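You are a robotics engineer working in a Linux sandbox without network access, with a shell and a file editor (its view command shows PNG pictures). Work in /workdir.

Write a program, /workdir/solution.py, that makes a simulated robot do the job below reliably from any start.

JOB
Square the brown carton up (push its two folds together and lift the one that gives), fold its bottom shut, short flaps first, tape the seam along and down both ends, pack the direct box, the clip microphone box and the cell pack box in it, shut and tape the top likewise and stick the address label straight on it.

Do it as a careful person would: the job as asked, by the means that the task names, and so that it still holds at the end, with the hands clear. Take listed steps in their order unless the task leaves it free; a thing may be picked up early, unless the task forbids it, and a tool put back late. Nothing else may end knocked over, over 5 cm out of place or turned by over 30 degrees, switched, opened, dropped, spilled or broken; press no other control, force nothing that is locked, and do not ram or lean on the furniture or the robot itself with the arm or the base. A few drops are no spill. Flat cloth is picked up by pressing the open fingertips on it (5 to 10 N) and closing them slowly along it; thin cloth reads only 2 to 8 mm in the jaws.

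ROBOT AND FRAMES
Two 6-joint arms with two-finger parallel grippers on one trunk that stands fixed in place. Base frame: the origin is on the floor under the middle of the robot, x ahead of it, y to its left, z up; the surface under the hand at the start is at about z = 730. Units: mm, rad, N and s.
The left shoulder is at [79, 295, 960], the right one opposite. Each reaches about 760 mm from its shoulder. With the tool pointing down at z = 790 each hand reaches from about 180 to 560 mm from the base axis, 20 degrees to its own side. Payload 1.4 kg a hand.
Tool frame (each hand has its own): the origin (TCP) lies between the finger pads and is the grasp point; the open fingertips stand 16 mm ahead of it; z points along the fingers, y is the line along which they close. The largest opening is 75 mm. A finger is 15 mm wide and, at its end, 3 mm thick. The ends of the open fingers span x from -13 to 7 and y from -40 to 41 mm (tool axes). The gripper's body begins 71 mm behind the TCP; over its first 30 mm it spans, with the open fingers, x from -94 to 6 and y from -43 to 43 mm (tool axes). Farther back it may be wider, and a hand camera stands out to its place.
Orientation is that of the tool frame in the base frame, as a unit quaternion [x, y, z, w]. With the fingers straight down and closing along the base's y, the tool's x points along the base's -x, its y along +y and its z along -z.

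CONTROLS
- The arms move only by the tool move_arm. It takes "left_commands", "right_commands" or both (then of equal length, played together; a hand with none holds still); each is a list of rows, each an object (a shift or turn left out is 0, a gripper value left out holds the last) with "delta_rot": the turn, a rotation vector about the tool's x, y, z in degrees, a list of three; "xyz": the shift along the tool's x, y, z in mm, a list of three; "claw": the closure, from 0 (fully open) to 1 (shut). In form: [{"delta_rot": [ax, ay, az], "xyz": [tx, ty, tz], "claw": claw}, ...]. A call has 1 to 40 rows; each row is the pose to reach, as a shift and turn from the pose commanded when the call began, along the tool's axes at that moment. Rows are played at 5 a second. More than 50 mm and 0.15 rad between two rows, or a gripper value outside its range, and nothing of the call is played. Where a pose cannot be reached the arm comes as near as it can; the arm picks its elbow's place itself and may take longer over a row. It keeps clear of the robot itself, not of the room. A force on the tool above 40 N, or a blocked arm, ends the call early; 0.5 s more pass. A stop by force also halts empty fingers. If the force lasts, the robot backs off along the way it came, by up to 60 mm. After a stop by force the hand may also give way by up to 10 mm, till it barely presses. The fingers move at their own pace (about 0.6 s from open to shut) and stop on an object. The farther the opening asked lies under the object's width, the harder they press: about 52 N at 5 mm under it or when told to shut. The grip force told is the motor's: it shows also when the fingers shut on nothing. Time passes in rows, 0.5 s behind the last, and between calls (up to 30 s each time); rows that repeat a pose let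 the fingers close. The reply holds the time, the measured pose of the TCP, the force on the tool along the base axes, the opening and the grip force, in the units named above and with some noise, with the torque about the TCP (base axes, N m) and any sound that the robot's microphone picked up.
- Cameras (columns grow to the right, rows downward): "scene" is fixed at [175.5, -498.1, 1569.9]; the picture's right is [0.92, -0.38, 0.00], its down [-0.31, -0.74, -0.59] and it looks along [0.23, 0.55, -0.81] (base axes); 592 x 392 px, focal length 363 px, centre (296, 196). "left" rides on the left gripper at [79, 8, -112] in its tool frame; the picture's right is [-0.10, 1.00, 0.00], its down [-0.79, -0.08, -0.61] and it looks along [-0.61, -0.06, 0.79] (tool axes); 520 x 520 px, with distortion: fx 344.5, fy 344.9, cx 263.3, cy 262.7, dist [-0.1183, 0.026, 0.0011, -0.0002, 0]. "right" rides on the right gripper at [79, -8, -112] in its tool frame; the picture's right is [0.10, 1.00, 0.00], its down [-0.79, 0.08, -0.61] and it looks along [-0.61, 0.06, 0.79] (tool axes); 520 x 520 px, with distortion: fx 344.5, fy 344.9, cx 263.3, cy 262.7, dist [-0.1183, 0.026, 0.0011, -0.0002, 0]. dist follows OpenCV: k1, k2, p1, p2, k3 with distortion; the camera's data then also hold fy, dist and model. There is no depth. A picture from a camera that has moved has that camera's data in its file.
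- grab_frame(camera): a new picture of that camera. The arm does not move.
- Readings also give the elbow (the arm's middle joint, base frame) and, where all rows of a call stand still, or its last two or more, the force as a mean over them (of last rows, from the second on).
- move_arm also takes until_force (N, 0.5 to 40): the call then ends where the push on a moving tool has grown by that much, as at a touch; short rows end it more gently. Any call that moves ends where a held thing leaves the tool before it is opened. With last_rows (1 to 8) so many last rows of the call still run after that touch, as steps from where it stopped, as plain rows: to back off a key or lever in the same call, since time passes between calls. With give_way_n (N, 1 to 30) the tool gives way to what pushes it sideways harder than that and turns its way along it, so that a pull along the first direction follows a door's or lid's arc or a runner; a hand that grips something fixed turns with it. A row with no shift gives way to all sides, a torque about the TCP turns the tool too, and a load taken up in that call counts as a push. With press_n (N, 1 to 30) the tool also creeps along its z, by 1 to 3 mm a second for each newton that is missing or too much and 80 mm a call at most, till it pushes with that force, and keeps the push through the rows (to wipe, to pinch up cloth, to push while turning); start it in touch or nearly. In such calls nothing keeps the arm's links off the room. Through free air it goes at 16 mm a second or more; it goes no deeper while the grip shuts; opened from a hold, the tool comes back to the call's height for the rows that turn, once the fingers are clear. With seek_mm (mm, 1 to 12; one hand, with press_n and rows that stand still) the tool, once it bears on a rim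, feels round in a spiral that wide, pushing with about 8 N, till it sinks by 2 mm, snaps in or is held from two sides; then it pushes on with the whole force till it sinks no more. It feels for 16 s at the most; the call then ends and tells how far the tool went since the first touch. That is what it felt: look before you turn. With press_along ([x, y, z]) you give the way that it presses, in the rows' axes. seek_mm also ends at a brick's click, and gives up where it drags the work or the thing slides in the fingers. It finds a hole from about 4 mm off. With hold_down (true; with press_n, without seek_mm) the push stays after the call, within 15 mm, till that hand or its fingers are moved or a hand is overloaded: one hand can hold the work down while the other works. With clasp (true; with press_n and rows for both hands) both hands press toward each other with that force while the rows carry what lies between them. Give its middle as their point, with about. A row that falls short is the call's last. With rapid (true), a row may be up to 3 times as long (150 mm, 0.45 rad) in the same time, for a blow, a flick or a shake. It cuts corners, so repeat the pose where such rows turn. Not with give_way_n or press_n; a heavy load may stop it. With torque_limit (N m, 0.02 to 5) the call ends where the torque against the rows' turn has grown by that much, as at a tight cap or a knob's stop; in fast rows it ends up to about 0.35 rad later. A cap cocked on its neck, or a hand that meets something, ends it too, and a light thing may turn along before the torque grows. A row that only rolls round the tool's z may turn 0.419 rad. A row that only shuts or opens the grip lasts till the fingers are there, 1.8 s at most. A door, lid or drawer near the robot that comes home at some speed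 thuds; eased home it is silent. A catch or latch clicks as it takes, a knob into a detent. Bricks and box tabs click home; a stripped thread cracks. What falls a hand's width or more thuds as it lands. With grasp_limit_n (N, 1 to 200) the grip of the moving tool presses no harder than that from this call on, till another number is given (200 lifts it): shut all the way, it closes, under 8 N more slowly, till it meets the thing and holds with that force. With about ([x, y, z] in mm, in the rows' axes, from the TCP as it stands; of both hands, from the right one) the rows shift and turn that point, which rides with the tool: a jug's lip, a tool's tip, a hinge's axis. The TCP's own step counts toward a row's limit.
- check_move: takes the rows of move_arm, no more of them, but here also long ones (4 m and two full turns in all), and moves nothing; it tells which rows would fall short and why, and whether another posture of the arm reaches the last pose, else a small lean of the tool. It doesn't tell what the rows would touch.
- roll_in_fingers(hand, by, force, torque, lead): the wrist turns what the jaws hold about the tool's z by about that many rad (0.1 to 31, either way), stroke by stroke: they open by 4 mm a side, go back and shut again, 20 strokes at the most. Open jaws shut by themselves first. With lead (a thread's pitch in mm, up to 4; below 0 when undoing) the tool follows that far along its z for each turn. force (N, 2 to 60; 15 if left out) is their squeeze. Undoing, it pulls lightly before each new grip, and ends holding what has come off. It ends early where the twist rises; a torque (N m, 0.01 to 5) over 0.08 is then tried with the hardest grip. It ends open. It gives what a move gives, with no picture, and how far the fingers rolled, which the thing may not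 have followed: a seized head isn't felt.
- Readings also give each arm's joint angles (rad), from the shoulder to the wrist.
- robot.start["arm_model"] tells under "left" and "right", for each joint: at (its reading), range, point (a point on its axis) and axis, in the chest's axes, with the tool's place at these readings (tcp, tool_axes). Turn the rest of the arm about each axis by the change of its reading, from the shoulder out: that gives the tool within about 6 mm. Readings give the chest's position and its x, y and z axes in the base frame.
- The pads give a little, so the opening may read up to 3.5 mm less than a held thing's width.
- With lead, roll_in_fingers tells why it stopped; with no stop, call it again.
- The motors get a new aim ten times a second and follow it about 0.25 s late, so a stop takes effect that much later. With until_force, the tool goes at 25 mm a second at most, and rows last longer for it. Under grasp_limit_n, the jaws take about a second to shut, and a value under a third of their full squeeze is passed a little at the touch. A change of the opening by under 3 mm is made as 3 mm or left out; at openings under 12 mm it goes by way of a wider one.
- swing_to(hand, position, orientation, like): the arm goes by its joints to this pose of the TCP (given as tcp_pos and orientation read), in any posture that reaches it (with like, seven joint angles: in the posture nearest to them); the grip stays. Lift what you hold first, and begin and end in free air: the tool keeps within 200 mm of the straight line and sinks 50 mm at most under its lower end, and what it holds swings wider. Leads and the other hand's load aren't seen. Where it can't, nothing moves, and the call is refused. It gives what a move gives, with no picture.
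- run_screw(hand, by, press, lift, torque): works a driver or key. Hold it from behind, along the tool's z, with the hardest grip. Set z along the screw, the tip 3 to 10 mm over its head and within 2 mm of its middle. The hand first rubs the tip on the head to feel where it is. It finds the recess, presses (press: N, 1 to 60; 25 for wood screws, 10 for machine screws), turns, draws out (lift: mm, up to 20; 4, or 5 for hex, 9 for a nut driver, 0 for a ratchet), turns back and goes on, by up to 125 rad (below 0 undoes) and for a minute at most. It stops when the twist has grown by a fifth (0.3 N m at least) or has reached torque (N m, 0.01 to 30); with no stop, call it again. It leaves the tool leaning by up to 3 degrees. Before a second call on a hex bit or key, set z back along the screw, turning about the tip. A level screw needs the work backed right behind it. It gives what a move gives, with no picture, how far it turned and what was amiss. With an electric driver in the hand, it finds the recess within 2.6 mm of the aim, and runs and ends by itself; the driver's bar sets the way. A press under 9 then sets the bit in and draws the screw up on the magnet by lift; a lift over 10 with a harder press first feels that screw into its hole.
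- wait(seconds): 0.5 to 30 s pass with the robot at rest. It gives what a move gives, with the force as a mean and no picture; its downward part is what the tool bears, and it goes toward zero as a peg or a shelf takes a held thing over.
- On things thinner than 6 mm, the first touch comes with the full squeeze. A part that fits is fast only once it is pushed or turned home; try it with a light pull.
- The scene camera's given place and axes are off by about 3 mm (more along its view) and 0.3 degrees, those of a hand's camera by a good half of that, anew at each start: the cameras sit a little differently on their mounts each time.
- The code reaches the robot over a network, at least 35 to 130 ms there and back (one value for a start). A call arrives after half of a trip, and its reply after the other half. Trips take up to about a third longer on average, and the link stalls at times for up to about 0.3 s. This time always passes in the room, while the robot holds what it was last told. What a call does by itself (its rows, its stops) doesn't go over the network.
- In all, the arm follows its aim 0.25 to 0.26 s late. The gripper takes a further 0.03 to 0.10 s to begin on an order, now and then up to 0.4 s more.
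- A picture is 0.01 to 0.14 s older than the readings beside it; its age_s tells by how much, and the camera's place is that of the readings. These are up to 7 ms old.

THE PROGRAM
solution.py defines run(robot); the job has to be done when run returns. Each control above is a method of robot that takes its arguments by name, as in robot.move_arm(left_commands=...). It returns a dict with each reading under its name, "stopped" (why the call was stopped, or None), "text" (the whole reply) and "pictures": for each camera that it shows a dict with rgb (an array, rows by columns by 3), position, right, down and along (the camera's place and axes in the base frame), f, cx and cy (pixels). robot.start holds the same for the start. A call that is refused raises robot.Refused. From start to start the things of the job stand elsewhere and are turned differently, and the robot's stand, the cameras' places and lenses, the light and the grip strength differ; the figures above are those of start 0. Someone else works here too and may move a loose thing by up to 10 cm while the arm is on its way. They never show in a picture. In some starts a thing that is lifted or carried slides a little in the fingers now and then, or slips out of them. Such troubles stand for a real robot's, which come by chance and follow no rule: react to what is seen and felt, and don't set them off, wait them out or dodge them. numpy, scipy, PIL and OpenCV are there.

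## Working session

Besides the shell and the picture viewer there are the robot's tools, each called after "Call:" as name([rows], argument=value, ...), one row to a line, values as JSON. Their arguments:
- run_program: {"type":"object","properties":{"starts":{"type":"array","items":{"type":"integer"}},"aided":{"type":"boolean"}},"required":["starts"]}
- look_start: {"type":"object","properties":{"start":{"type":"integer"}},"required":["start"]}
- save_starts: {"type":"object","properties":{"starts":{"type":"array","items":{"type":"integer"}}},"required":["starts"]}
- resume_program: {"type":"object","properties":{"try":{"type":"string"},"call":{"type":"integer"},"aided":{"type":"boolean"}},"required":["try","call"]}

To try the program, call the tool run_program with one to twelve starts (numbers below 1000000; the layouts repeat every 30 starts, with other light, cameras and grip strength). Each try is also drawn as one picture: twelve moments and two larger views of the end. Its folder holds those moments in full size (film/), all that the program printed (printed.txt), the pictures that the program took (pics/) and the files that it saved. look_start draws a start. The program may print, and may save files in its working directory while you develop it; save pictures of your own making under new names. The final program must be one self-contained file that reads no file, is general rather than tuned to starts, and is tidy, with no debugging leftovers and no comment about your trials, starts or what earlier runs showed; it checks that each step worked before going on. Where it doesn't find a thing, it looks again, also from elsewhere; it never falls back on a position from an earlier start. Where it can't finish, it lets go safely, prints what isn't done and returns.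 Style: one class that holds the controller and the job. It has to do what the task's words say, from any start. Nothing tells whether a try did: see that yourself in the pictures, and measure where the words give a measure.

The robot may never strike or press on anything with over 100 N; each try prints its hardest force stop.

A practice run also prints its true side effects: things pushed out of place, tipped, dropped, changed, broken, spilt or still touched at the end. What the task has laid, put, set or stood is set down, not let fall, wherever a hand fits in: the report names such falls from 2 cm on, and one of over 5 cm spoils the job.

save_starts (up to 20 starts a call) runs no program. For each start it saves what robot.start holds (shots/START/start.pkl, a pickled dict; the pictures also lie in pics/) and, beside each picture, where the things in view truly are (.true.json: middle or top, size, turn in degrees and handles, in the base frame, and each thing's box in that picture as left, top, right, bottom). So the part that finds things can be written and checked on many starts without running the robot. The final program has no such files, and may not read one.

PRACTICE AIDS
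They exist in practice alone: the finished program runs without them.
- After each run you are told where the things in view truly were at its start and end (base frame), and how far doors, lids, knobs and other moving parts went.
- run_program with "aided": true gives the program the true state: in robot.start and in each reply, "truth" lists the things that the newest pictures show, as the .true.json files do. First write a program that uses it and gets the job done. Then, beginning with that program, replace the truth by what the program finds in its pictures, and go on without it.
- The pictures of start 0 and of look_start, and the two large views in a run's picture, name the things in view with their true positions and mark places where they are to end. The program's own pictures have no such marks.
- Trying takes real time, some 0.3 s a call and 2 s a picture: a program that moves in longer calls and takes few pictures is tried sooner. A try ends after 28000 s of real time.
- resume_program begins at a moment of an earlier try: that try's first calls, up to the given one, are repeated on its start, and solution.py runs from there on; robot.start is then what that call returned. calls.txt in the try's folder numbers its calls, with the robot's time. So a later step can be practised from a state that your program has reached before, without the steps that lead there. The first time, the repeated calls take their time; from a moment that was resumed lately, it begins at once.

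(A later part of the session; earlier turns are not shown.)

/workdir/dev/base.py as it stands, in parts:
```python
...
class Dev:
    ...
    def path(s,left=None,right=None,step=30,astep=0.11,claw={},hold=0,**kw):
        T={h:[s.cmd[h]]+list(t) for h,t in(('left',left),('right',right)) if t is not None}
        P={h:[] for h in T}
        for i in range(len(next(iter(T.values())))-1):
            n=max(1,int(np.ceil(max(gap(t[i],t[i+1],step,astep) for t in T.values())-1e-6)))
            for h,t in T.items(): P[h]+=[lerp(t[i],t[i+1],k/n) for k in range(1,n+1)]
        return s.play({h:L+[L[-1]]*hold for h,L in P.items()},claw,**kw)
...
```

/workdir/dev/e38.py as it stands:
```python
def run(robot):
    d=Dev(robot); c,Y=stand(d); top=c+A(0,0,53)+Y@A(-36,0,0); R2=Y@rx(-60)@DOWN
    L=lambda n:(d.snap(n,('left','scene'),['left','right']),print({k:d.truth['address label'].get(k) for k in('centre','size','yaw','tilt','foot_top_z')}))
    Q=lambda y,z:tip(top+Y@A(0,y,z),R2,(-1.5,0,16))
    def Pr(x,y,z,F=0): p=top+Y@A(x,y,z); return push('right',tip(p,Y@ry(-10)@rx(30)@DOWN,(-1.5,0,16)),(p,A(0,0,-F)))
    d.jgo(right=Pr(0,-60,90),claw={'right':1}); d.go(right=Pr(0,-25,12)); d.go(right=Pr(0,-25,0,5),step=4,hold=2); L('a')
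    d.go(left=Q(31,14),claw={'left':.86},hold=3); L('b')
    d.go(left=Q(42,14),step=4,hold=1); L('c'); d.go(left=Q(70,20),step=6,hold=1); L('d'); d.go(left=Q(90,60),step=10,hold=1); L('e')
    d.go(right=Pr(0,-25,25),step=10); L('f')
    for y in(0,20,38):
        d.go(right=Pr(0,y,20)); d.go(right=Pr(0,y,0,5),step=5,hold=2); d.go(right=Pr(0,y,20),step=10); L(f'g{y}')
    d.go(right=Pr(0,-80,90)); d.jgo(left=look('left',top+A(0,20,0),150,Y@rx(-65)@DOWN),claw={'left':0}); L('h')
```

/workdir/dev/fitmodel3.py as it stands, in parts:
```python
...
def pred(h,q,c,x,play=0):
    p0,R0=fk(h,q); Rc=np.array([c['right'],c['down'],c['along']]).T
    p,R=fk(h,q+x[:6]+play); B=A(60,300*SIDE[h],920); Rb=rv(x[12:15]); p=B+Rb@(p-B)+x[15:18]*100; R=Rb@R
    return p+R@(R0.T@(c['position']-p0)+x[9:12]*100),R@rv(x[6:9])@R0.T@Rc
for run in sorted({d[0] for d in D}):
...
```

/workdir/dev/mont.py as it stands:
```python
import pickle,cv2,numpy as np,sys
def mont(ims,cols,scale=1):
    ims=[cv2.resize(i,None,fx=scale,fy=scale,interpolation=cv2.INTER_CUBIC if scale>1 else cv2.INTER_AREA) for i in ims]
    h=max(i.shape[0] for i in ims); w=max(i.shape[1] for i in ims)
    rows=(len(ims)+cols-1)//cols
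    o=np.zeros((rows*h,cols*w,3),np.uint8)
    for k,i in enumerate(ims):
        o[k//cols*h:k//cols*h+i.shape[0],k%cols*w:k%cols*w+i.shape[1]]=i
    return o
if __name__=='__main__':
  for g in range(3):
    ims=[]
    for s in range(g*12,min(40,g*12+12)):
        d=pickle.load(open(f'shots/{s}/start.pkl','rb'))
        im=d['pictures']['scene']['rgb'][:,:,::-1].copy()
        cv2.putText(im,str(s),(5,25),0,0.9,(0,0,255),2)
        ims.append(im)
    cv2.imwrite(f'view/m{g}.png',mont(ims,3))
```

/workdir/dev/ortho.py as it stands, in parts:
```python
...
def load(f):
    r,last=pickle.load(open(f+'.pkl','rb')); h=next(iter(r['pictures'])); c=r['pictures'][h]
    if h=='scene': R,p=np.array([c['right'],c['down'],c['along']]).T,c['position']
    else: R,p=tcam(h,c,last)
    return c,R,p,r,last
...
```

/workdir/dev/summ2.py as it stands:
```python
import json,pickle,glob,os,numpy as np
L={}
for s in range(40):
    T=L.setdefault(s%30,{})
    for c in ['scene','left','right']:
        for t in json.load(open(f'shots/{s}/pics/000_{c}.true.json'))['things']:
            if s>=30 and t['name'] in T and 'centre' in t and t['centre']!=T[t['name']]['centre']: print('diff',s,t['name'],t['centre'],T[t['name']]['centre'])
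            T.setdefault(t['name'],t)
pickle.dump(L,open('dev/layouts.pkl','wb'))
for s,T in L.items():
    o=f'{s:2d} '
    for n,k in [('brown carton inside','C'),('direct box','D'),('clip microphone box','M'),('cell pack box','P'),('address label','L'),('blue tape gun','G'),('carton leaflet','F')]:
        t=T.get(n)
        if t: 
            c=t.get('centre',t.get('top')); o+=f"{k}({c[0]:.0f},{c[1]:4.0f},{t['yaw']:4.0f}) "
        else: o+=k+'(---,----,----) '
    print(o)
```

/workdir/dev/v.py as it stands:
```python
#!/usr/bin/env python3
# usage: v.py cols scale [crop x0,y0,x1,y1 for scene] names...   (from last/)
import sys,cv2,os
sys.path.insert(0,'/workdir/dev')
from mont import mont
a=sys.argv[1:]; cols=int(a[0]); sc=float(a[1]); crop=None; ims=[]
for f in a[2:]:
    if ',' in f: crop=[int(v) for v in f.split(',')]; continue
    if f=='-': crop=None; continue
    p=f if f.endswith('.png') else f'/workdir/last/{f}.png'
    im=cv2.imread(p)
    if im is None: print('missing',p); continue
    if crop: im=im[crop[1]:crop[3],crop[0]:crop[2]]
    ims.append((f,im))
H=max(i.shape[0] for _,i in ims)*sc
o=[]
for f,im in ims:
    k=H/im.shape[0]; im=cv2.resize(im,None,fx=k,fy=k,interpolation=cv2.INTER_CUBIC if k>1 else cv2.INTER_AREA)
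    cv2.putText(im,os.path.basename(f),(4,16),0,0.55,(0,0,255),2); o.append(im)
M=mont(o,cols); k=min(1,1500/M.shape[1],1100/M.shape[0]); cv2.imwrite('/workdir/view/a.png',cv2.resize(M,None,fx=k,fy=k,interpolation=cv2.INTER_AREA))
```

View /workdir/view/a.png

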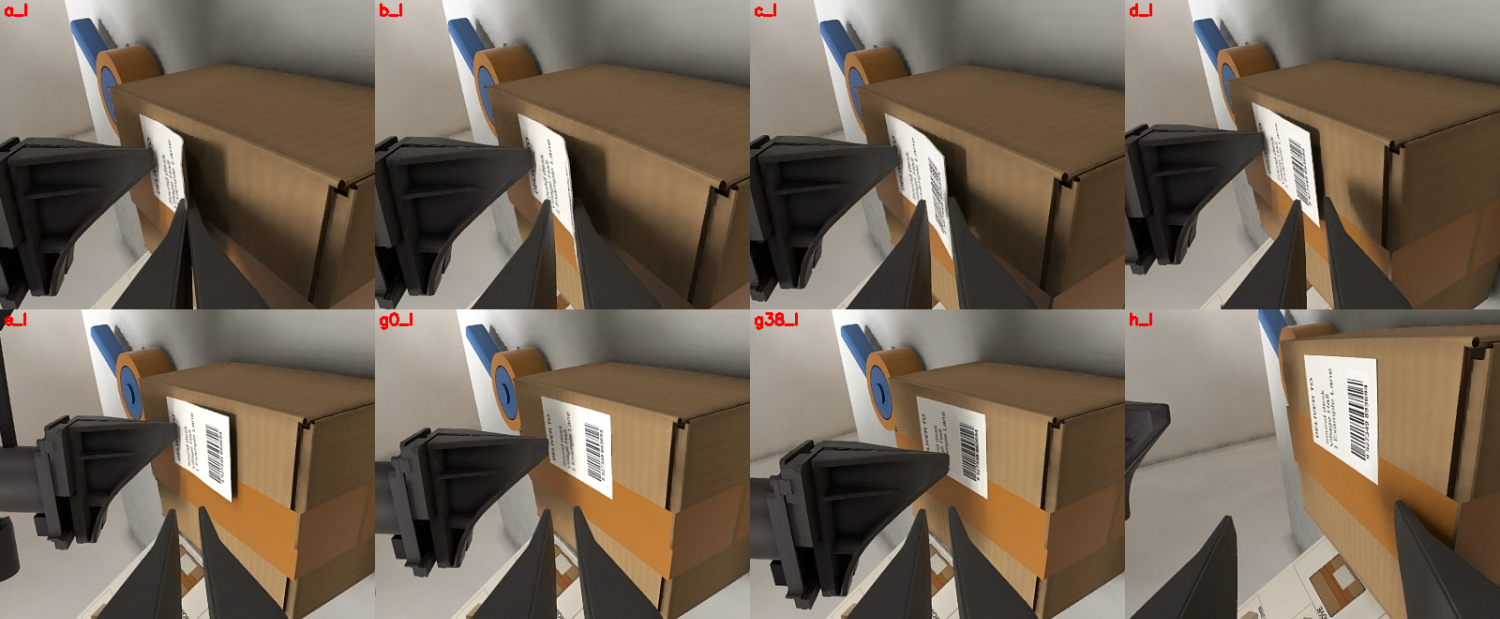

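```bash
cd /workdir; python3 dev/summ2.py; cat dev/e14.py dev/e18.py dev/e30.py dev/e31.py; python3 -c "
import pickle; L=pickle.load(open('dev/layouts.pkl','rb')); print(type(L), L[0] if isinstance(L,(list,dict)) else '')" | cut -c1-900
```

```text
diff 36 address label [604.0, 238.0, 805.0] [605.0, 238.0, 805.0]
diff 36 brown carton front top flap [506.0, 30.0, 732.0] [506.0, 29.0, 732.0]
diff 36 blue tape gun [441.0, -444.0, 759.0] [440.0, -444.0, 759.0]
diff 36 address label [604.0, 238.0, 805.0] [605.0, 238.0, 805.0]
diff 36 brown carton front top flap [506.0, 30.0, 732.0] [506.0, 29.0, 732.0]
diff 36 blue tape gun [441.0, -444.0, 759.0] [440.0, -444.0, 759.0]
diff 36 address label [604.0, 238.0, 805.0] [605.0, 238.0, 805.0]
diff 36 brown carton front top flap [506.0, 30.0, 732.0] [506.0, 29.0, 732.0]
diff 36 blue tape gun [441.0, -444.0, 759.0] [440.0, -444.0, 759.0]
 0 C(375,-103, -88) D(346, 303, -24) M(342, 172, -60) P(452,  90,  -5) L(499, 265, -63) G(---,----,----) F(---,----,----) 
 1 C(422,-151,   0) D(501,  58, -10) M(306, 127,-127) P(489, 185,-161) L(644, 152,-113) G(462,-462,  31) F(765,-215, -89) 
 2 C(414,-232,  63) D(496, 145,-172) M(360, 142,  49) P(607,-166, 123) L(635,  45,-108) G(485,-507,  11) F(783,-374, -95) 
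 3 C(493,-136, -90) D(518, 104, -93) M(439, 157,-106) P(594,  23,-115) L(721,  54, -90) G(562,-522,  10) F(---,----,----) 
 4 C(346,-190, -61) D(538,  72, 164) M(357, 216, 148) P(626,-163,  32) L(643, 101,-101) G(513,-507,   8) F(795,-261, -91) 
 5 C(412,-170, -96) D(407, 251,-124) M(346,  73, -77) P(552, 100, 179) L(651,  95, -86) G(---,----,----) F(775,-253, -93) 
 6 C(401, -49, -53) D(404, 174, -96) M(318, 242, -81) P(501, 210,-101) L(605, 238, -76) G(440,-444,  10) F(---,----,----) 
 7 C(342,-168, -87) D(480, 199,-158) M(392,  61, 113) P(582,-133,  24) L(646,  71,-106) G(517,-458,   5) F(---,----,----) 
 8 C(443,-136, -90) D(565,  63,-118) M(341, 125, -95) P(547, 190,   5) L(671,  54, -90) G(512,-522,  10) F(---,----,----) 
 9 C(433, -74, -93) D(541, 152,  86) M(397, 203, -22) P(650, -13, 153) L(699, 186,-102) G(486,-404,   9) F(---,----,----) 
10 C(413,-284, -19) D(379, -25,  11) M(342, 203, -67) P(592, -77, -14) L(647,  62,-100) G(---,----,----) F(---,----,----) 
11 C(361, -87,-107) D(397, 335,-143) M(402, 199,-168) P(548,  88, -44) L(661, 177, -79) G(---,----,----) F(---,----,----) 
12 C(286,-177, -83) D(403, 186, 135) M(284,  18,  63) P(593, -21,  50) L(514, 127,-106) G(403,-539,  -4) F(737,-307, -92) 
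13 C(455,-220, -96) D(438, -60,-179) M(414,  84,  46) P(601,  45,  -2) L(721, -46, -90) G(---,----,----) F(---,----,----) 
14 C(350, -98, -36) D(387, 261,  39) M(261, 229, -52) P(443, 138, -87) L(562, 114, -75) G(408,-405,   0) F(---,----,----) 
15 C(473,-162, -77) D(584,  73,-145) M(397, 187,  59) P(550, 212,-114) L(696, 101, -87) G(---,----,----) F(---,----,----) 
16 C(393, -86, -90) D(439, 210, 133) M(405,  83,  -1) P(526,  56,-176) L(621, 104, -90) G(462,-472,  10) F(---,----,----) 
17 C(392,-284,  -6) D(473,  82,  82) M(375,  55,  99) P(451, -54,  -3) L(571,  57, -86) G(494,-592,  29) F(---,----,----) 
18 C(392,-220, -76) D(402,  -9, 173) M(413, 102, 113) P(528,  62, 106) L(671,  33,-111) G(---,----,----) F(---,----,----) 
19 C(427,-179, -74) D(503,  94, 171) M(401,  42,  97) P(650,  32,-141) L(745,  45, -94) G(---,----,----) F(---,----,----) 
20 C(447,-112, -89) D(400, 166, 100) M(364,  53,  -9) P(493,  96, -14) L(608, 120, -73) G(484,-485,  34) F(---,----,----) 
21 C(462,-232, -65) D(486,  46, 158) M(503, 144, 165) P(702,  64,   6) L(666, -70, -93) G(---,----,----) F(---,----,----) 
22 C(517,-229,-106) D(651,  64,  40) M(478,   1,  48) P(713, -89, -90) L(770,  62,-115) G(---,----,----) F(---,----,----) 
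23 C(272,-251, -61) D(405,  66,-151) M(378, -36,-171) P(556, -94,   5) L(539,  66,-123) G(---,----,----) F(---,----,----) 
24 C(444,-314,-106) D(474,  73,-100) M(369,-133,-138) P(483, -44,-140) L(683, -33,-101) G(---,----,----) F(---,----,----) 
25 C(393,-186, -90) D(419, 144,-176) M(376,   4,  80) P(495,  60, -84) L(621,   4, -90) G(---,----,----) F(---,----,----) 
26 C(499, -74,-150) D(537, 230, 113) M(434, 133,  83) P(343,  98, 126) L(621, 104, -90) G(462,-472,  10) F(---,----,----) 
27 C(404,-106,-104) D(542,  82,  -2) M(369, 103,-163) P(496, 206,-123) L(673, 110, -94) G(---,----,----) F(---,----,----) 
28 C(393, -36, -90) D(417, 293, 174) M(318, 138,  94) P(456, 139,  41) L(621, 154, -90) G(462,-422,  10) F(---,----,----) 
29 C(486,-177,-114) D(431,  33, 121) M(359, 146,  18) P(484, 197,-159) L(715,  49, -62) G(---,----,----) F(---,----,----) 
EDGE={'left':A(0,-3,16),'right':A(0,-30,16)}; TH={'left':6,'right':3}
def edge(d,h): p,T=d.pose(h); return p+T@EDGE[h]
def trial(d,name,ll,lr,zr,lift=12,Fs=(3,6,10,14,18,22)):
    d.pic('scene'); c,Q,a=carton(d); U=unit(Q[:,0]*A(1,1,0)); Y=rz(np.degrees(np.arctan2(-U[0],U[1]))); c=A(c[0],c[1],0)
    T={'left':Y@rx(-ll)@DOWN,'right':Y@rx(lr)@DOWN}; Z={'left':6*np.sin(np.radians(ll))-1,'right':zr}; off={h:A(0,0,0) for h in SIDE}
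    def P(h,dy,z): return tip(c+SIDE[h]*U*(174+dy)+A(0,0,730+z)+off[h],T[h],EDGE[h])
    def both(dy,z,**k): d.go(**{h:P(h,dy,z[h] if isinstance(z,dict) else z) for h in SIDE},**k)
    d.jgo(left=P('left',10,70),right=P('right',10,70),claw={'right':.2,'left':1})
    both(8,18); both(8,-1,step=4,hold=1)
    z0={h:edge(d,h)[2]-TH[h]*abs(d.pose(h)[1][2,1])+.5 for h in SIDE}; o=name+f" z0 {z0['left']:.1f} {z0['right']:.1f}"
    for h in SIDE: off[h][2]=z0[h]-730
    off['left']-=U*5
    both(6,{h:Z[h]+4 for h in SIDE},step=5); both(2,Z,step=3,hold=1)
    off['right'][2]+=z0['right']+zr-edge(d,'right')[2]
    for dy in np.arange(0,-12,-1.5):
        hh=edge(d,'right')[2]-z0['right']
        both(dy,Z,step=2,hold=1)
        lag=(d.cmd['right'][0]+d.cmd['right'][1]@EDGE['right']-edge(d,'right'))@U
        if lag>2.2: break
    o+=f" dy{dy} h {edge(d,'left')[2]-z0['left']:.1f} {hh:.1f}>{edge(d,'right')[2]-z0['right']:.1f}"
    E={h:edge(d,h) for h in SIDE}
    def Pf(h,F,up): p=E[h]-SIDE[h]*U*(.35*F+up**2/690)+A(0,0,up); return push(h,tip(p,T[h],EDGE[h]),(p,-SIDE[h]*U*F-A(0,0,2+.1*F)*(h=='left')))
    for F in Fs:
        d.go(left=Pf('left',F,0),right=Pf('right',F,lift*min(1,max(0,F-3)/7)),step=4,hold=1); d.pic('scene'); c2,Q2,a=carton(d)
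        e=Q2.T@(edge(d,'right')-A(0,0,z0['right']-730)-c2); f=Q2.T@(edge(d,'left')-A(0,0,z0['left']-730)-c2)
        o+=f" | F{-d.F('right')@U:.0f} a{a:.1f} r{e[1]-2.4:.0f} l{f[1]+2.4:.0f}"
        if a>4 or (F>5 and -d.F('right')@U<1.5): break
    print(o)
    return E,U,T,off
def run(robot):
    d=Dev(robot)
    d.jgo(left=tip(A(410,35,850),DOWN),right=tip(A(438,-345,850),DOWN),claw={'right':1,'left':1})
    d.go(left=tip(A(410,35,745),DOWN)); d.go(left=tip(A(415,260,745),DOWN),step=12); d.go(left=tip(A(425,200,820),DOWN))
    R=rz(-20)@ry(-15)@DOWN
    d.jgo(left=tip(A(528,18,820),R)); d.go(left=tip(A(528,18,746),R)); d.go(left=tip(A(515,170,746),R),step=12);  d.go(left=tip(A(500,150,850),R))
    E,U,T,off=trial(d,'pop',33,30,9.5); Z=A(0,0,1); a0=carton(d)[2]; foot=A(*E['right'][:2],734)+U*143
    def st(a,sh,F,g):
        c,s=np.cos(np.radians(a)),np.sin(np.radians(a)); p=foot-U*sh-U*(141*c+2*s)+Z*(140*s-g); l=E['left']-U*(sh+.35*F)
        b=np.radians(a*.41); f=U*np.cos(b)+Z*np.sin(b)
        return push('left',tip(l,T['left'],EDGE['left']),(l,-U*F-Z*1.5)),push('right',tip(p,T['right'],EDGE['right']),(p,f*F))
    S=[st(a,0,np.interp(a,(7,20,37,65,90),(16,16,9,5,3.5)),np.interp(a,(15,90),(0,3))) for a in np.linspace(12,90,14)]
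    for k in(3,7,14):
        d.path(left=[s[0] for s in S[{3:0,7:3,14:7}[k]:k]],right=[s[1] for s in S[{3:0,7:3,14:7}[k]:k]],step=10,hold=1); d.snap(f'a{k}',('scene','right'))
    def P(a,lean,N=6,H=2,up=0):
        c,s=np.cos(np.radians(a)),np.sin(np.radians(a)); p=foot-U*(140*c+2)+Z*(140*s+up)
        return push('right',tip(p,rx(lean)@DOWN,EDGE['right']),(p,U*H-Z*N))
    T=rx(-33)@DOWN
    d.go(right=P(95,30))
    d.go(left=tip(A(438,40,745),T)); d.go(left=tip(A(438,140,790),T)); d.jgo(left=HOME['left']); d.snap('a',hands=['right'])
    a=95
    for top in(135,150):
        d.path(right=[P(b,np.interp(b,(100,130),(30,12))) for b in np.linspace(a,top,6)],step=10,hold=2); d.snap(f'p{top}',hands=['right'])
        a=top-58
        d.path(right=[P(b,np.interp(b,(100,130),(30,12)),4,0) for b in np.linspace(top,a,8)],step=10,hold=2); d.snap(f'q{top}',hands=['right'])
    d.go(right=P(a,30,0,0,10)); d.rel('right',A(0,-80,10)); d.snap('r'); d.wait(20); d.snap('r2')
def fork(edge,pitch,gam,depth,low=0):
    """right tool with the flap edge depth mm inside the tips and low mm under the middle"""
    B=ry(90-pitch); R=tool(B@rz(gam)@A(1,0,0),y=B@A(0,0,-1))
    return edge+R@A(0,-low,depth-16),R
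def run(robot):
    d=Dev(robot); d.pic('scene'); c,Q,_=carton(d)
    def E(a,c): return c+ry(a)@A(-121,0,72)
    piv=c+A(121,0,-74)
    def C(a): return piv-ry(a)@A(121,0,-74)
    e0=E(0,c); g=20
    d.jgo(right=(A(330,-240,950),DOWN),claw={'right':.4})
    d.jgo(right=fork(e0,58,g,-35,5))
    d.go(right=fork(e0,58,g,28,5),step=10,hold=1); d.snap('a',('scene','right'),['right'])
    d.path(right=[fork(E(a,C(a)),58,g,28,np.interp(a,(0,10),(5,18))) for a in(0,4,10,17,24,32)],step=12,hold=1); d.snap('b',('scene','right'),['right'])
    d.play({'right':[lerp(d.cmd['right'],fork(E(32,C(32)),58,g,28,0),k/5) for k in range(1,6)]},{'right':list(np.linspace(.5,1,5))},grasp_limit_n=15); d.grip('right',1,3); d.snap('c',('scene','right'),['right'])
    c1=A(440,-110,851); L=[]
    for t in np.linspace(0,1,8):
        a=32+58*t; cc=C(32)+(c1-C(32))*min(1,t*1.5); cc[2]=C(a)[2]+10*min(1,4*t)
        L.append(fork(E(a,cc),90-a,g,28))
    d.path(right=L[:4],hold=1); d.snap('d',hands=['right'])
    d.path(right=L[4:],hold=1); d.snap('e',hands=['right'])
    d.go(right=fork(E(90,c1),0,g,28),step=4,hold=1); d.snap('f',hands=['right'])
    d.grip('right',.6,3); d.go(right=fork(E(90,c1),20,g,-10)); d.jgo(right=(A(330,-340,990),DOWN)); d.snap('g',hands=['right'])
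def run(robot):
    d=Dev(robot); c,Y=stand(d); yaw=np.degrees(np.arctan2(Y[1,0],Y[0,0])); F=10
    def S(p,pit,F,out=0,yaw=0):
        o={}
        for h in SIDE:
            n=rz(yaw)@A(0,-SIDE[h],0); o[h]=push(h,strad(h,p,pit,45,104+out-.35*F,yaw),(p-n*104,n*F+A(0,0,.05*F)))
        return o
    p0=c+Y@A(-44,0,0); p1=A(455,-100,0)
    d.jgo(**S(p0+A(-6,0,100),62,0,18,yaw),claw={'left':0,'right':0}); d.go(**S(p0+A(-4,0,0),62,0,15,yaw)); d.go(**S(p0,62,0,3,yaw),step=10); d.snap('s',('scene','left','right')); d.go(**S(p0,62,F,0,yaw),step=6,hold=1); d.snap('a')
    L=[]
    for a in np.linspace(0,90,13):
        t=np.radians(a); p=p0+(p1-p0)*a/90; p[2]=730+121*np.cos(t)+118*np.sin(t)+10*min(1,(95-a)/25)
        L.append(S(p,62-a*.8,F,0,yaw*(1-a/90)))
    for k in(0,4,8):
        d.path(**{h:[l[h] for l in L[k:k+5]] for h in SIDE},step=12,hold=1); d.snap(f'f{k}')
        if abs(carton(d)[1][2,2])>.97: return
    p[2]=730+118; d.go(**S(p,-10,F),step=5,hold=1); d.snap('g'); d.go(**S(p,-10,0,0),step=6); d.go(**S(p+A(0,0,10),0,0,25),step=10); d.go(**S(p+A(0,0,70),10,0,40)); d.snap('b',hands=())
def run(robot):
    d=Dev(robot); d.jgo(left=HOME['left'],right=(A(380,-300,980),DOWN)); d.pic('scene'); c,Q,_=carton(d)
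    def E(a,c): return c+ry(a)@A(-121,0,72)
    piv=c+A(55,0,-74)
    def C(a): return piv-ry(a)@A(55,0,-74)
    e0=E(0,c); g=20
    d.jgo(right=(A(330,-240,950),DOWN),claw={'right':.4})
    d.jgo(right=fork(e0,58,g,-35,5))
    d.go(right=fork(e0,58,g,28,5),step=10,hold=1); d.snap('a',('scene','right'),['right'])
    d.path(right=[fork(E(a,C(a)),58,g,28,np.interp(a,(0,10),(5,18))) for a in(0,4,10,17,24,32)],step=12,hold=1); d.snap('b',('scene','right'),['right'])
    d.play({'right':[lerp(d.cmd['right'],fork(E(32,C(32)),58,g,28,0),k/5) for k in range(1,6)]},{'right':list(np.linspace(.5,1,5))},grasp_limit_n=15); d.grip('right',1,3); d.snap('c',('scene','right'),['right'])
    c1=A(410,-60,851); L=[]
    for t in np.linspace(0,1,8):
        a=32+58*t; cc=C(32)+(c1-C(32))*min(1,t*1.5); cc[2]=C(a)[2]+10*min(1,4*t)
        L.append(fork(E(a,cc),90-a,g,28))
    d.path(right=L[:4],hold=1); d.snap('d',hands=['right'])
    d.path(right=L[4:],hold=1); d.snap('e',hands=['right'])
    c1[2]=785
    d.go(right=fork(E(90,c1),0,g,28),step=4,hold=1); d.snap('f',hands=['right'])
    d.grip('right',.6,3); p,R=d.cmd['right']; d.go(right=(p+A(0,0,60),ry(-15)@R)); d.jgo(right=(A(330,-340,990),DOWN)); d.snap('g',hands=['right'])
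    tg=A(610,104,805)
    for k,R in enumerate((rz(-20)@ry(-30)@DOWN,rz(-45)@ry(-55)@DOWN)):
        d.jgo(left=look('left',tg,230,R,(0,-.35)),claw={'left':0}); d.snap(f'l{k}',('left',),())
    print(d.truth['address label'],d.truth['label feeder'])
<class 'dict'> {'brown carton': {'name': 'brown carton', 'centre': [420.0, -101.0, 732.0], 'size': [200.0, 101.0, 4.0], 'yaw': -88.0, 'tilt': 0, 'foot_top_z': [730.0, 733.0]}, 'direct box': {'name': 'direct box', 'centre': [346.0, 303.0, 748.0], 'size': [100.0, 50.0, 36.0], 'yaw': -24.0, 'tilt': 0, 'foot_top_z': [730.0, 766.0], 'box': [230, 135, 245, 153]}, 'brown carton inside': {'name': 'brown carton inside', 'top': [375.0, -103.0, 803.0], 'size': [188.0, 128.0], 'yaw': -88.0}, 'clip microphone box': {'name': 'clip microphone box', 'centre': [342.0, 172.0, 746.0], 'size': [110.0, 44.0, 32.0], 'yaw': -60.0, 'tilt': 0, 'foot_top_z': [730.0, 762.0]}, 'cell pack box': {'name': 'cell pack box', 'centre': [452.0, 90.0, 745.0], 'size': [62.0, 52.0, 30.0], 'yaw': -5.0, 'tilt': 0, 'foot_top_z': [730.0, 760.0], 'box': [292, 172, 318, 196]}, 'address label': {'name': 'address label', 'centre': [4
```

```bash
cd /workdir && cat dev/plotlay.py; python3 dev/plotlay.py; ls -t view | head -3
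```

```text
import pickle,numpy as np,cv2,sys
sys.path.insert(0,'dev')
from mont import mont
L=pickle.load(open('dev/layouts.pkl','rb'))
print(type(L), list(L[16].keys()) if isinstance(L,dict) else None)
S=.27
def P(p): return (int((420-p[1])*S),int((960-p[0])*S))
def rect(im,c,l,w,yaw,col,fill=True):
    a=np.radians(yaw); u=np.array([np.cos(a),np.sin(a)]); v=np.array([-u[1],u[0]]); c=np.array(c[:2])
    q=np.array([P(c+i*l/2*u+j*w/2*v) for i,j in((1,1),(1,-1),(-1,-1),(-1,1))])
    cv2.fillPoly(im,[q],col) if fill else cv2.polylines(im,[q],True,col)
ims=[]
for k in range(30):
    T=L[k]; im=np.full((int(900*S),int(1120*S),3),255,np.uint8)
    for x in range(100,1000,100): cv2.line(im,P((x,420)),P((x,-700)),(225,225,225))
    for y in range(-700,500,100): cv2.line(im,P((0,y)),P((960,y)),(225,225,225) if y else (150,150,150))
    if 'brown carton inside' in T:
        t=T['brown carton inside']; a=np.radians(t['yaw']); u=np.array([np.cos(a),np.sin(a)]); v=np.array([-u[1],u[0]]); c=np.array(t['top'][:2])+45*v
        rect(im,c+70*u,340,242,t['yaw'],(120,170,210)); rect(im,c+70*u-86*v,340,70,t['yaw'],(60,110,160))
    for n,col in(('direct box',(0,120,255)),('clip microphone box',(160,40,120)),('cell pack box',(0,160,0)),('label feeder',(50,50,50)),('address label',(230,230,230)),('blue tape gun',(200,120,60)),('carton leaflet',(190,220,220))):
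        if n in T: t=T[n]; rect(im,t['centre'],t['size'][0],t['size'][1],t['yaw'],col)
    for s in(1,-1): cv2.circle(im,P((60,300*s)),int(574*S),(200,200,255))
    cv2.putText(im,str(k),(3,15),0,.5,(0,0,255),2); cv2.rectangle(im,(0,0),(im.shape[1]-1,im.shape[0]-1),(0,0,0)); ims.append(im)
cv2.imwrite('view/a.png',mont(ims,6))
<class 'dict'> ['brown carton', 'direct box', 'brown carton inside', 'clip microphone box', 'cell pack box', 'address label', 'brown carton front bottom flap', 'brown carton left bottom flap', 'brown carton back bottom flap', 'brown carton left wall', 'brown carton back wall', 'brown carton left top flap', 'brown carton front top flap', 'brown carton back top flap', 'blue tape gun', 'label feeder']
a.png
b.png
m2.png
```

View /workdir/view/a.png

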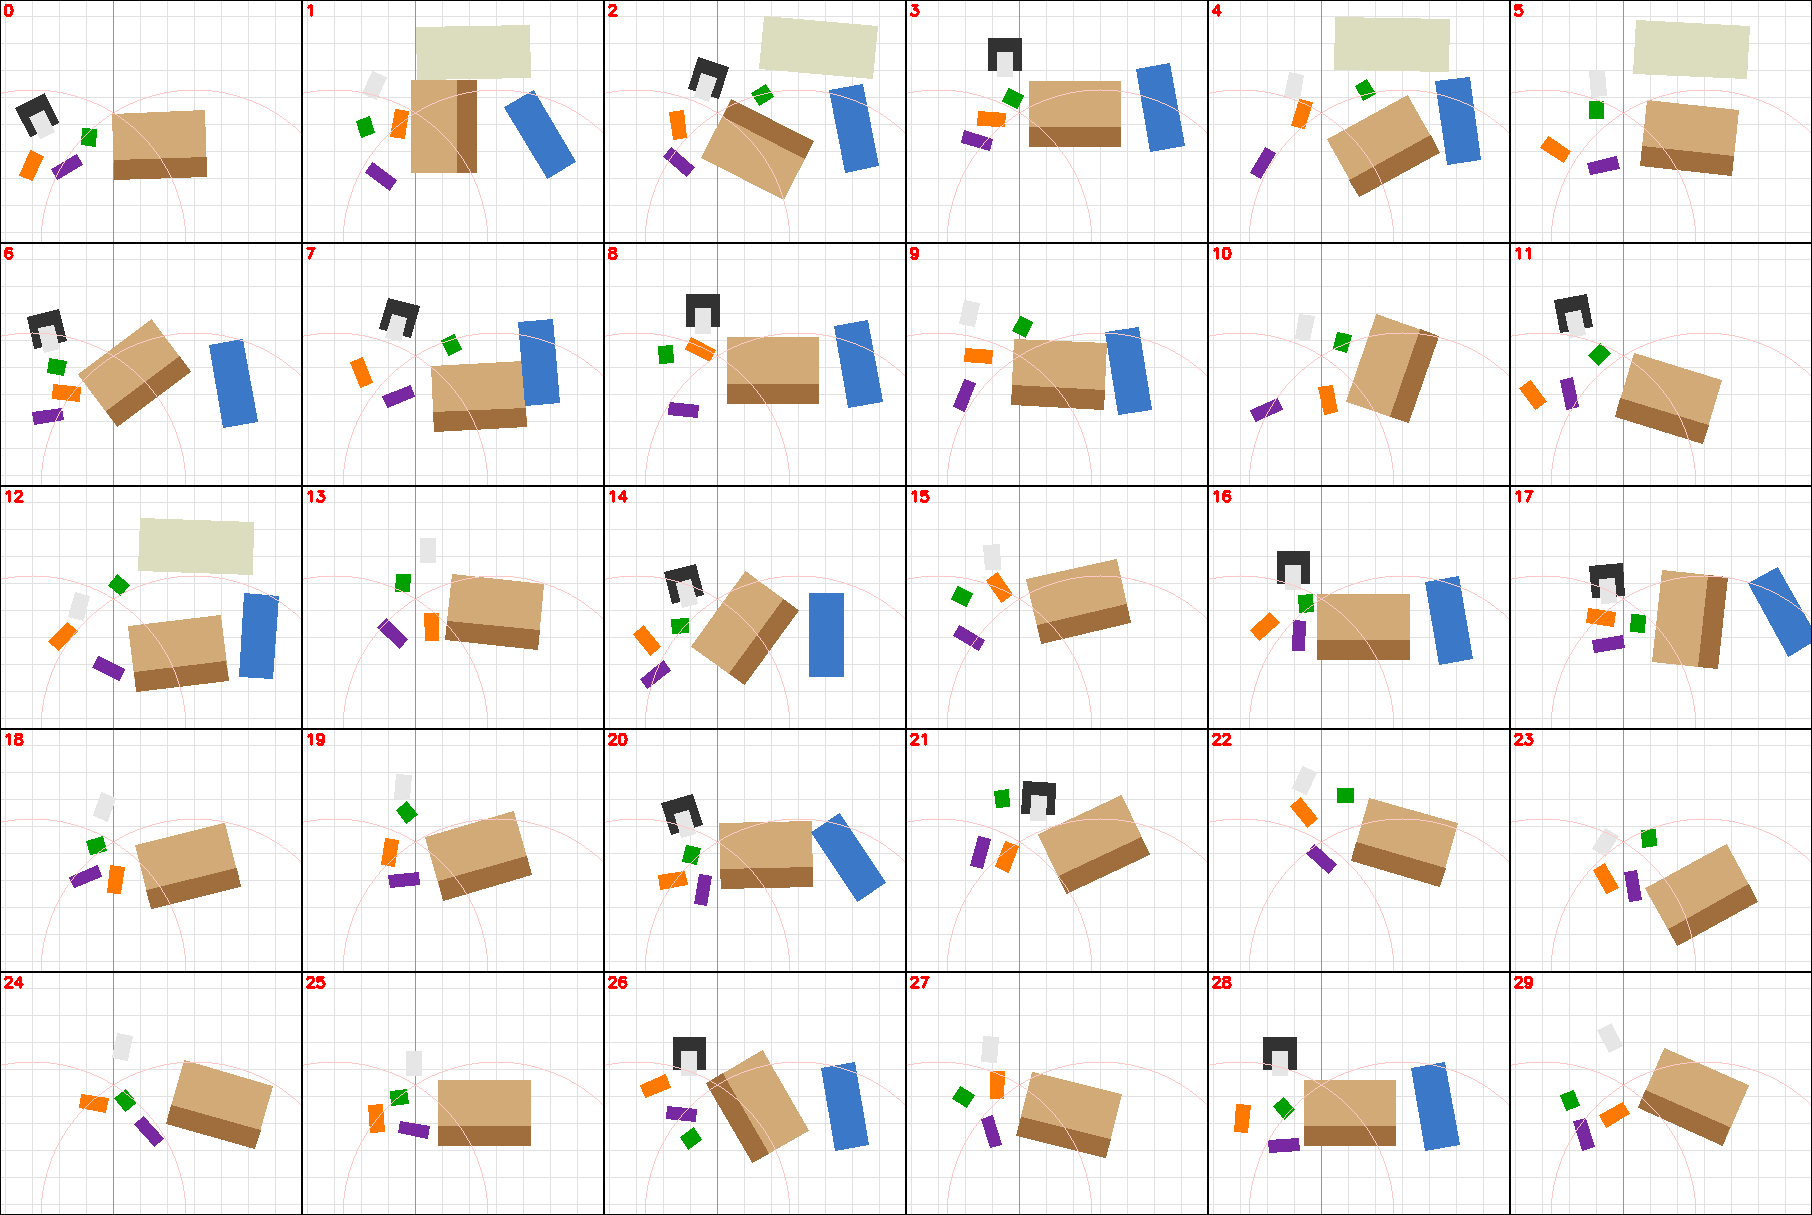

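```bash
cd /workdir && python3 - <<'E'
import pickle,cv2,sys,numpy as np
sys.path.insert(0,'dev')
from mont import mont
ims=[]
for k in range(30):
    s=pickle.load(open(f'shots/{k}/start.pkl','rb')); c=s['pictures']['scene']; im=cv2.resize(c['rgb'][:,:,::-1],(330,219),interpolation=cv2.INTER_AREA)
    cv2.putText(im,str(k),(3,15),0,.5,(0,0,255),2); ims.append(im)
    print(k,np.round(c['position']),round(c['f']),c['rgb'].shape[:2],end=' | ')
cv2.imwrite('view/a.png',mont(ims,6))
E
cat dev/fitmodel3.py
```

```text
0 [ 176. -498. 1570.] 363 (392, 592) | 1 [ 212.  105. 1761.] 337 (392, 592) | 2 [ 134.   84. 1895.] 462 (392, 592) | 3 [ 359.  216. 1723.] 418 (392, 592) | 4 [ 116.  197. 1804.] 447 (392, 592) | 5 [ 210.  194. 1804.] 443 (392, 592) | 6 [ 150.  -59. 2082.] 538 (392, 592) | 7 [  64.   96. 2100.] 538 (392, 592) | 8 [ 174.  206. 2071.] 538 (392, 592) | 9 [  64.  304. 2118.] 538 (392, 592) | 10 [ 213.  189. 1861.] 360 (392, 592) | 11 [ 128.  186. 1747.] 521 (392, 592) | 12 [  18.  226. 2192.] 538 (392, 592) | 13 [ 357.  127. 1769.] 361 (392, 592) | 14 [  52.  104. 1797.] 379 (392, 592) | 15 [ 290. -313. 1727.] 401 (392, 592) | 16 [  62.  298. 2039.] 538 (392, 592) | 17 [ 312.  143. 1692.] 454 (392, 592) | 18 [ 188. -142. 1889.] 450 (392, 592) | 19 [ 358. -441. 1708.] 484 (392, 592) | 20 [ 188.  158. 1706.] 376 (392, 592) | 21 [ 329.   98. 1899.] 391 (392, 592) | 22 [ 272. -275. 1741.] 409 (392, 592) | 23 [  98.   -0. 1926.] 456 (392, 592) | 24 [ 312. -382. 1840.] 423 (392, 592) | 25 [ 104.  214. 1843.] 518 (392, 592) | 26 [ 299. -358. 1752.] 425 (392, 592) | 27 [ 322. -187. 1772.] 488 (392, 592) | 28 [ 259.  231. 1753.] 425 (392, 592) | 29 [ 356. -303. 1793.] 427 (392, 592) | import sys,pickle; sys.path.insert(0,'dev')
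from base import *
from scipy.optimize import least_squares
D=pickle.load(open('dev/cal.pkl','rb'))
def pred(h,q,c,x,play=0):
    p0,R0=fk(h,q); Rc=np.array([c['right'],c['down'],c['along']]).T
    p,R=fk(h,q+x[:6]+play); B=A(60,300*SIDE[h],920); Rb=rv(x[12:15]); p=B+Rb@(p-B)+x[15:18]*100; R=Rb@R
    return p+R@(R0.T@(c['position']-p0)+x[9:12]*100),R@rv(x[6:9])@R0.T@Rc
for run in sorted({d[0] for d in D}):
  for h in SIDE:
    S=[d for d in D if d[0]==run and d[1]==h and d[7]<0.9 and len(d[4][0])>100]
    sig=np.r_[[.05]*6,[.003]*3,[.015]*3,.02,.02,.002,[.2]*3]
    def err(x,pl=None):
        r=[]
        for i,(_,_,q,c,(X,V,N),R,p,e) in enumerate(S):
            pp,RR=pred(h,q,c,x,0 if pl is None else pl[i]); r.append(((proj(c,X[::4],RR,pp)-V[::4])*N[::4]).sum(1))
        return r
    f=least_squares(lambda x:np.r_[np.concatenate(err(x)),3*x/sig],np.zeros(18),loss='soft_l1'); x=f.x
    print(run[-2:],h[0],'dq',np.degrees(x[:6]).round(2),'cam',np.degrees(x[6:9]).round(1),(x[9:12]*100).round(1),'b',np.degrees(x[12:15]).round(2),(x[15:18]*100).round(1),'px',np.array([np.median(np.abs(r)) for r in err(x)]).round(1))
```

View /workdir/view/a.png

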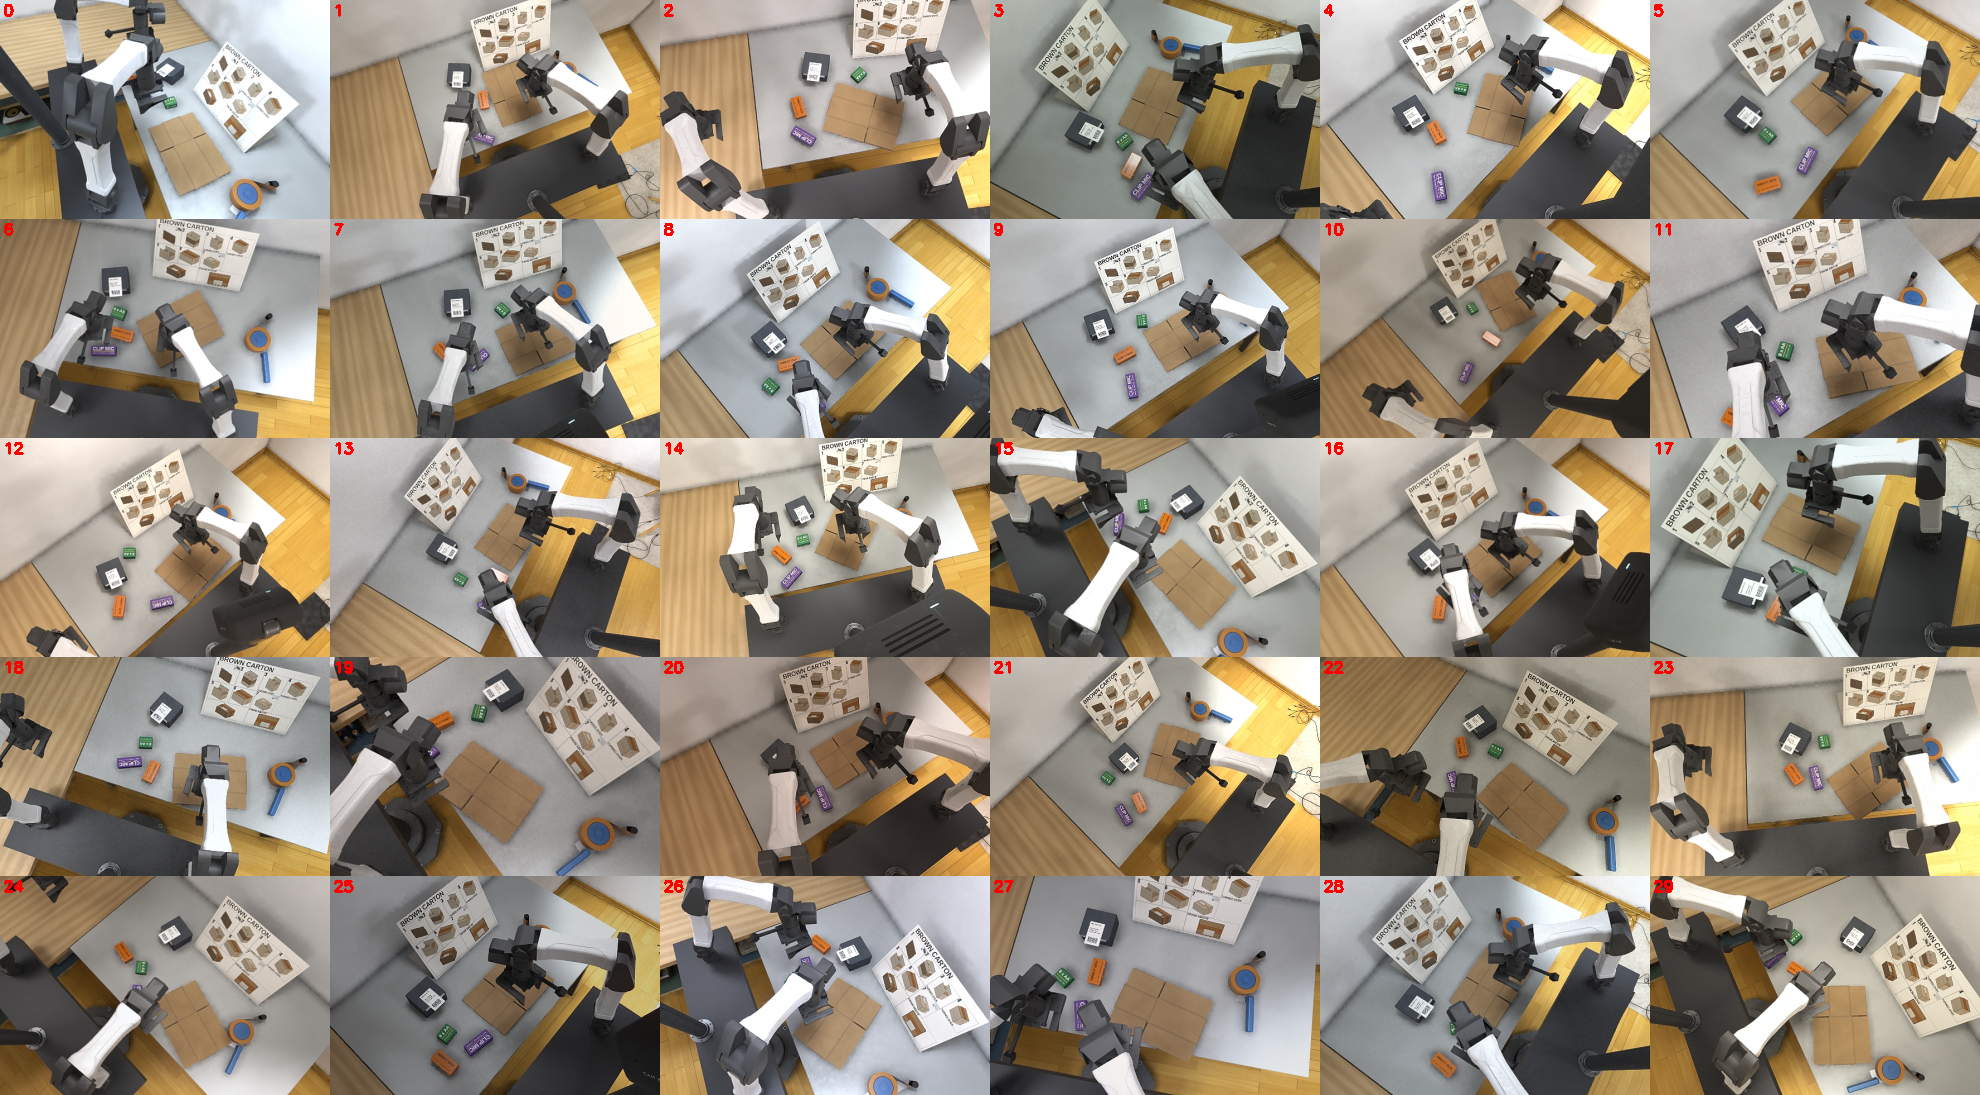

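```bash
cd /workdir
python3 - <<'E'
import pickle,numpy as np
for k in (0,7,22,33):
    s=pickle.load(open(f'shots/{k}/start.pkl','rb'))
    print(s['chest position'],s['chest axes'],s['left_tcp_pos'],s['left_orientation'],s['right_tcp_pos'],s['left_joint angles'])
c=s['pictures']['left']; print({k:v for k,v in c.items() if k!='rgb'}); c=s['pictures']['scene']; print({k:v for k,v in c.items() if k!='rgb'}); print(s.keys()); print(s['arm_model']['left'] if 'arm_model' in s else '')
L=pickle.load(open('dev/layouts.pkl','rb')); print(L[2]['carton leaflet'],L[16]['blue tape gun'])
P=np.array([pickle.load(open(f'shots/{k}/start.pkl','rb'))[h+'_tcp_pos'] for k in range(30) for h in('left','right')]).reshape(30,2,3); print(P.min(0),P.max(0))
E
nproc; python3 dev/v.py 2 1 runs/064_start16/g_r.png runs/064_start16/d_r.png
```

```text
[0.1, 0.1, 960.0] [[1.0, -0.0004, 0.0], [0.0004, 1.0, 0.0], [0.0, 0.0, 1.0]] [327.6, 221.8, 990.6] [0.002, 1.0, 0.001, 0.002] [268.2, -51.4, 985.6] [0.246, 0.185, 0.0, 1.581, 1.374, 1.574, 0.244]
[-0.0, 0.1, 960.1] [[1.0, -0.0004, 0.0], [0.0004, 1.0, 0.0], [0.0, 0.0, 1.0]] [312.2, 120.3, 945.5] [0.001, 1.0, 0.001, 0.002] [357.3, -167.5, 945.7] [0.546, 0.29, 0.0, 1.63, 1.22, 1.574, 0.545]
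[-0.0, 0.1, 959.8] [[1.0, -0.0004, 0.0], [0.0004, 1.0, 0.0], [0.0, 0.0, 1.0]] [323.0, 82.8, 945.8] [0.002, 1.0, 0.004, -0.002] [283.7, -175.6, 1018.1] [0.618, 0.414, 0.0, 1.461, 1.274, 1.576, 0.616]
[-0.1, 0.2, 959.9] [[1.0, -0.0004, 0.0], [0.0004, 1.0, 0.0], [0.0, 0.0, 1.0]] [365.5, 151.9, 945.5] [0.002, 1.0, 0.0, 0.003] [353.2, -175.8, 945.9] [0.401, 0.417, 0.0, 1.456, 1.265, 1.573, 0.4]
{'position': array([ 286. ,  159.6, 1057.6]), 'right': array([1.007e-01, 9.949e-01, 6.000e-04]), 'down': array([ 0.7838, -0.0796,  0.6159]), 'along': array([ 0.6128, -0.0616, -0.7878]), 'f': 344.5, 'cx': 263.3, 'cy': 262.7, 'fy': 344.9, 'dist': array([-0.1183,  0.026 ,  0.0011, -0.0002,  0.    ]), 'model': 'radial', 'age_s': 0.035}
{'position': array([ 333.1, -321. , 1740.7]), 'right': array([ 0.6037, -0.7972,  0.    ]), 'down': array([-0.7618, -0.5769, -0.2947]), 'along': array([ 0.2349,  0.1779, -0.9556]), 'f': 538.5, 'cx': 296.0, 'cy': 196.0, 'age_s': 0.078}
dict_keys(['stopped', 'text', 't', 'left_tcp_pos', 'left_orientation', 'left_contact_force', 'left_wrist_torque', 'left_width', 'left_gripper_force', 'left_joint angles', 'left_elbow', 'right_tcp_pos', 'right_orientation', 'right_contact_force', 'right_wrist_torque', 'right_width', 'right_gripper_force', 'right_joint angles', 'right_elbow', 'chest position', 'chest axes', 'pictures', 'arm_model'])
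{'at': [0.40195, 0.41661, 0.0, 1.45543, 1.26536, 1.57307, 0.39951], 'range': [[-2.58309, 3.01942], [-1.53589, 2.05949], [0.0, 0.0], [0.03491, 3.05433], [-1.53589, 1.53589], [0.03491, 3.10669], [-2.05949, 2.05949]], 'point': [[60.0, 300.0, -40.9], [78.4, 292.2, 0.0], [78.4, 292.2, 0.0], [176.7, 250.4, 241.4], [408.4, 151.9, 226.1], [445.0, 136.3, 152.2], [408.9, 151.8, 116.8]], 'axis': [[0.0, 0.0, -1.0], [0.3912, 0.9203, 0.0], [0.0, 0.0, 0.0], [0.3912, 0.9203, 0.0], [0.3912, 0.9203, 0.0], [0.9203, -0.3912, 0.0043], [-0.0048, -0.0005, 1.0]], 'slides': [False, False, False, False, False, False, False], 'tcp': [365.5, 152.0, -14.5], 'tool_axes': [[-1.0, 0.0025, -0.0048], [0.0025, 1.0, 0.0005], [0.0048, 0.0005, -1.0]]}
{'name': 'carton leaflet', 'centre': [783.0, -374.0, 863.0], 'size': [420.0, 193.0, 265.0], 'yaw': -95.0, 'tilt': 0, 'foot_top_z': [730.0, 995.0], 'box': [337, 0, 520, 105]} {'name': 'blue tape gun', 'centre': [462.0, -472.0, 759.0], 'size': [307.0, 125.0, 58.0], 'yaw': 10.0, 'tilt': 0, 'foot_top_z': [730.0, 788.0], 'handles': [[373.0, -505.0, 759.0]], 'box': [361, 87, 431, 140]}
[[ 274.4   74.3  943. ]
 [ 257.3 -286.7  945.3]] [[ 392.8  532.4 1019.5]
 [ 389.2  -51.4 1026.2]]
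2
```

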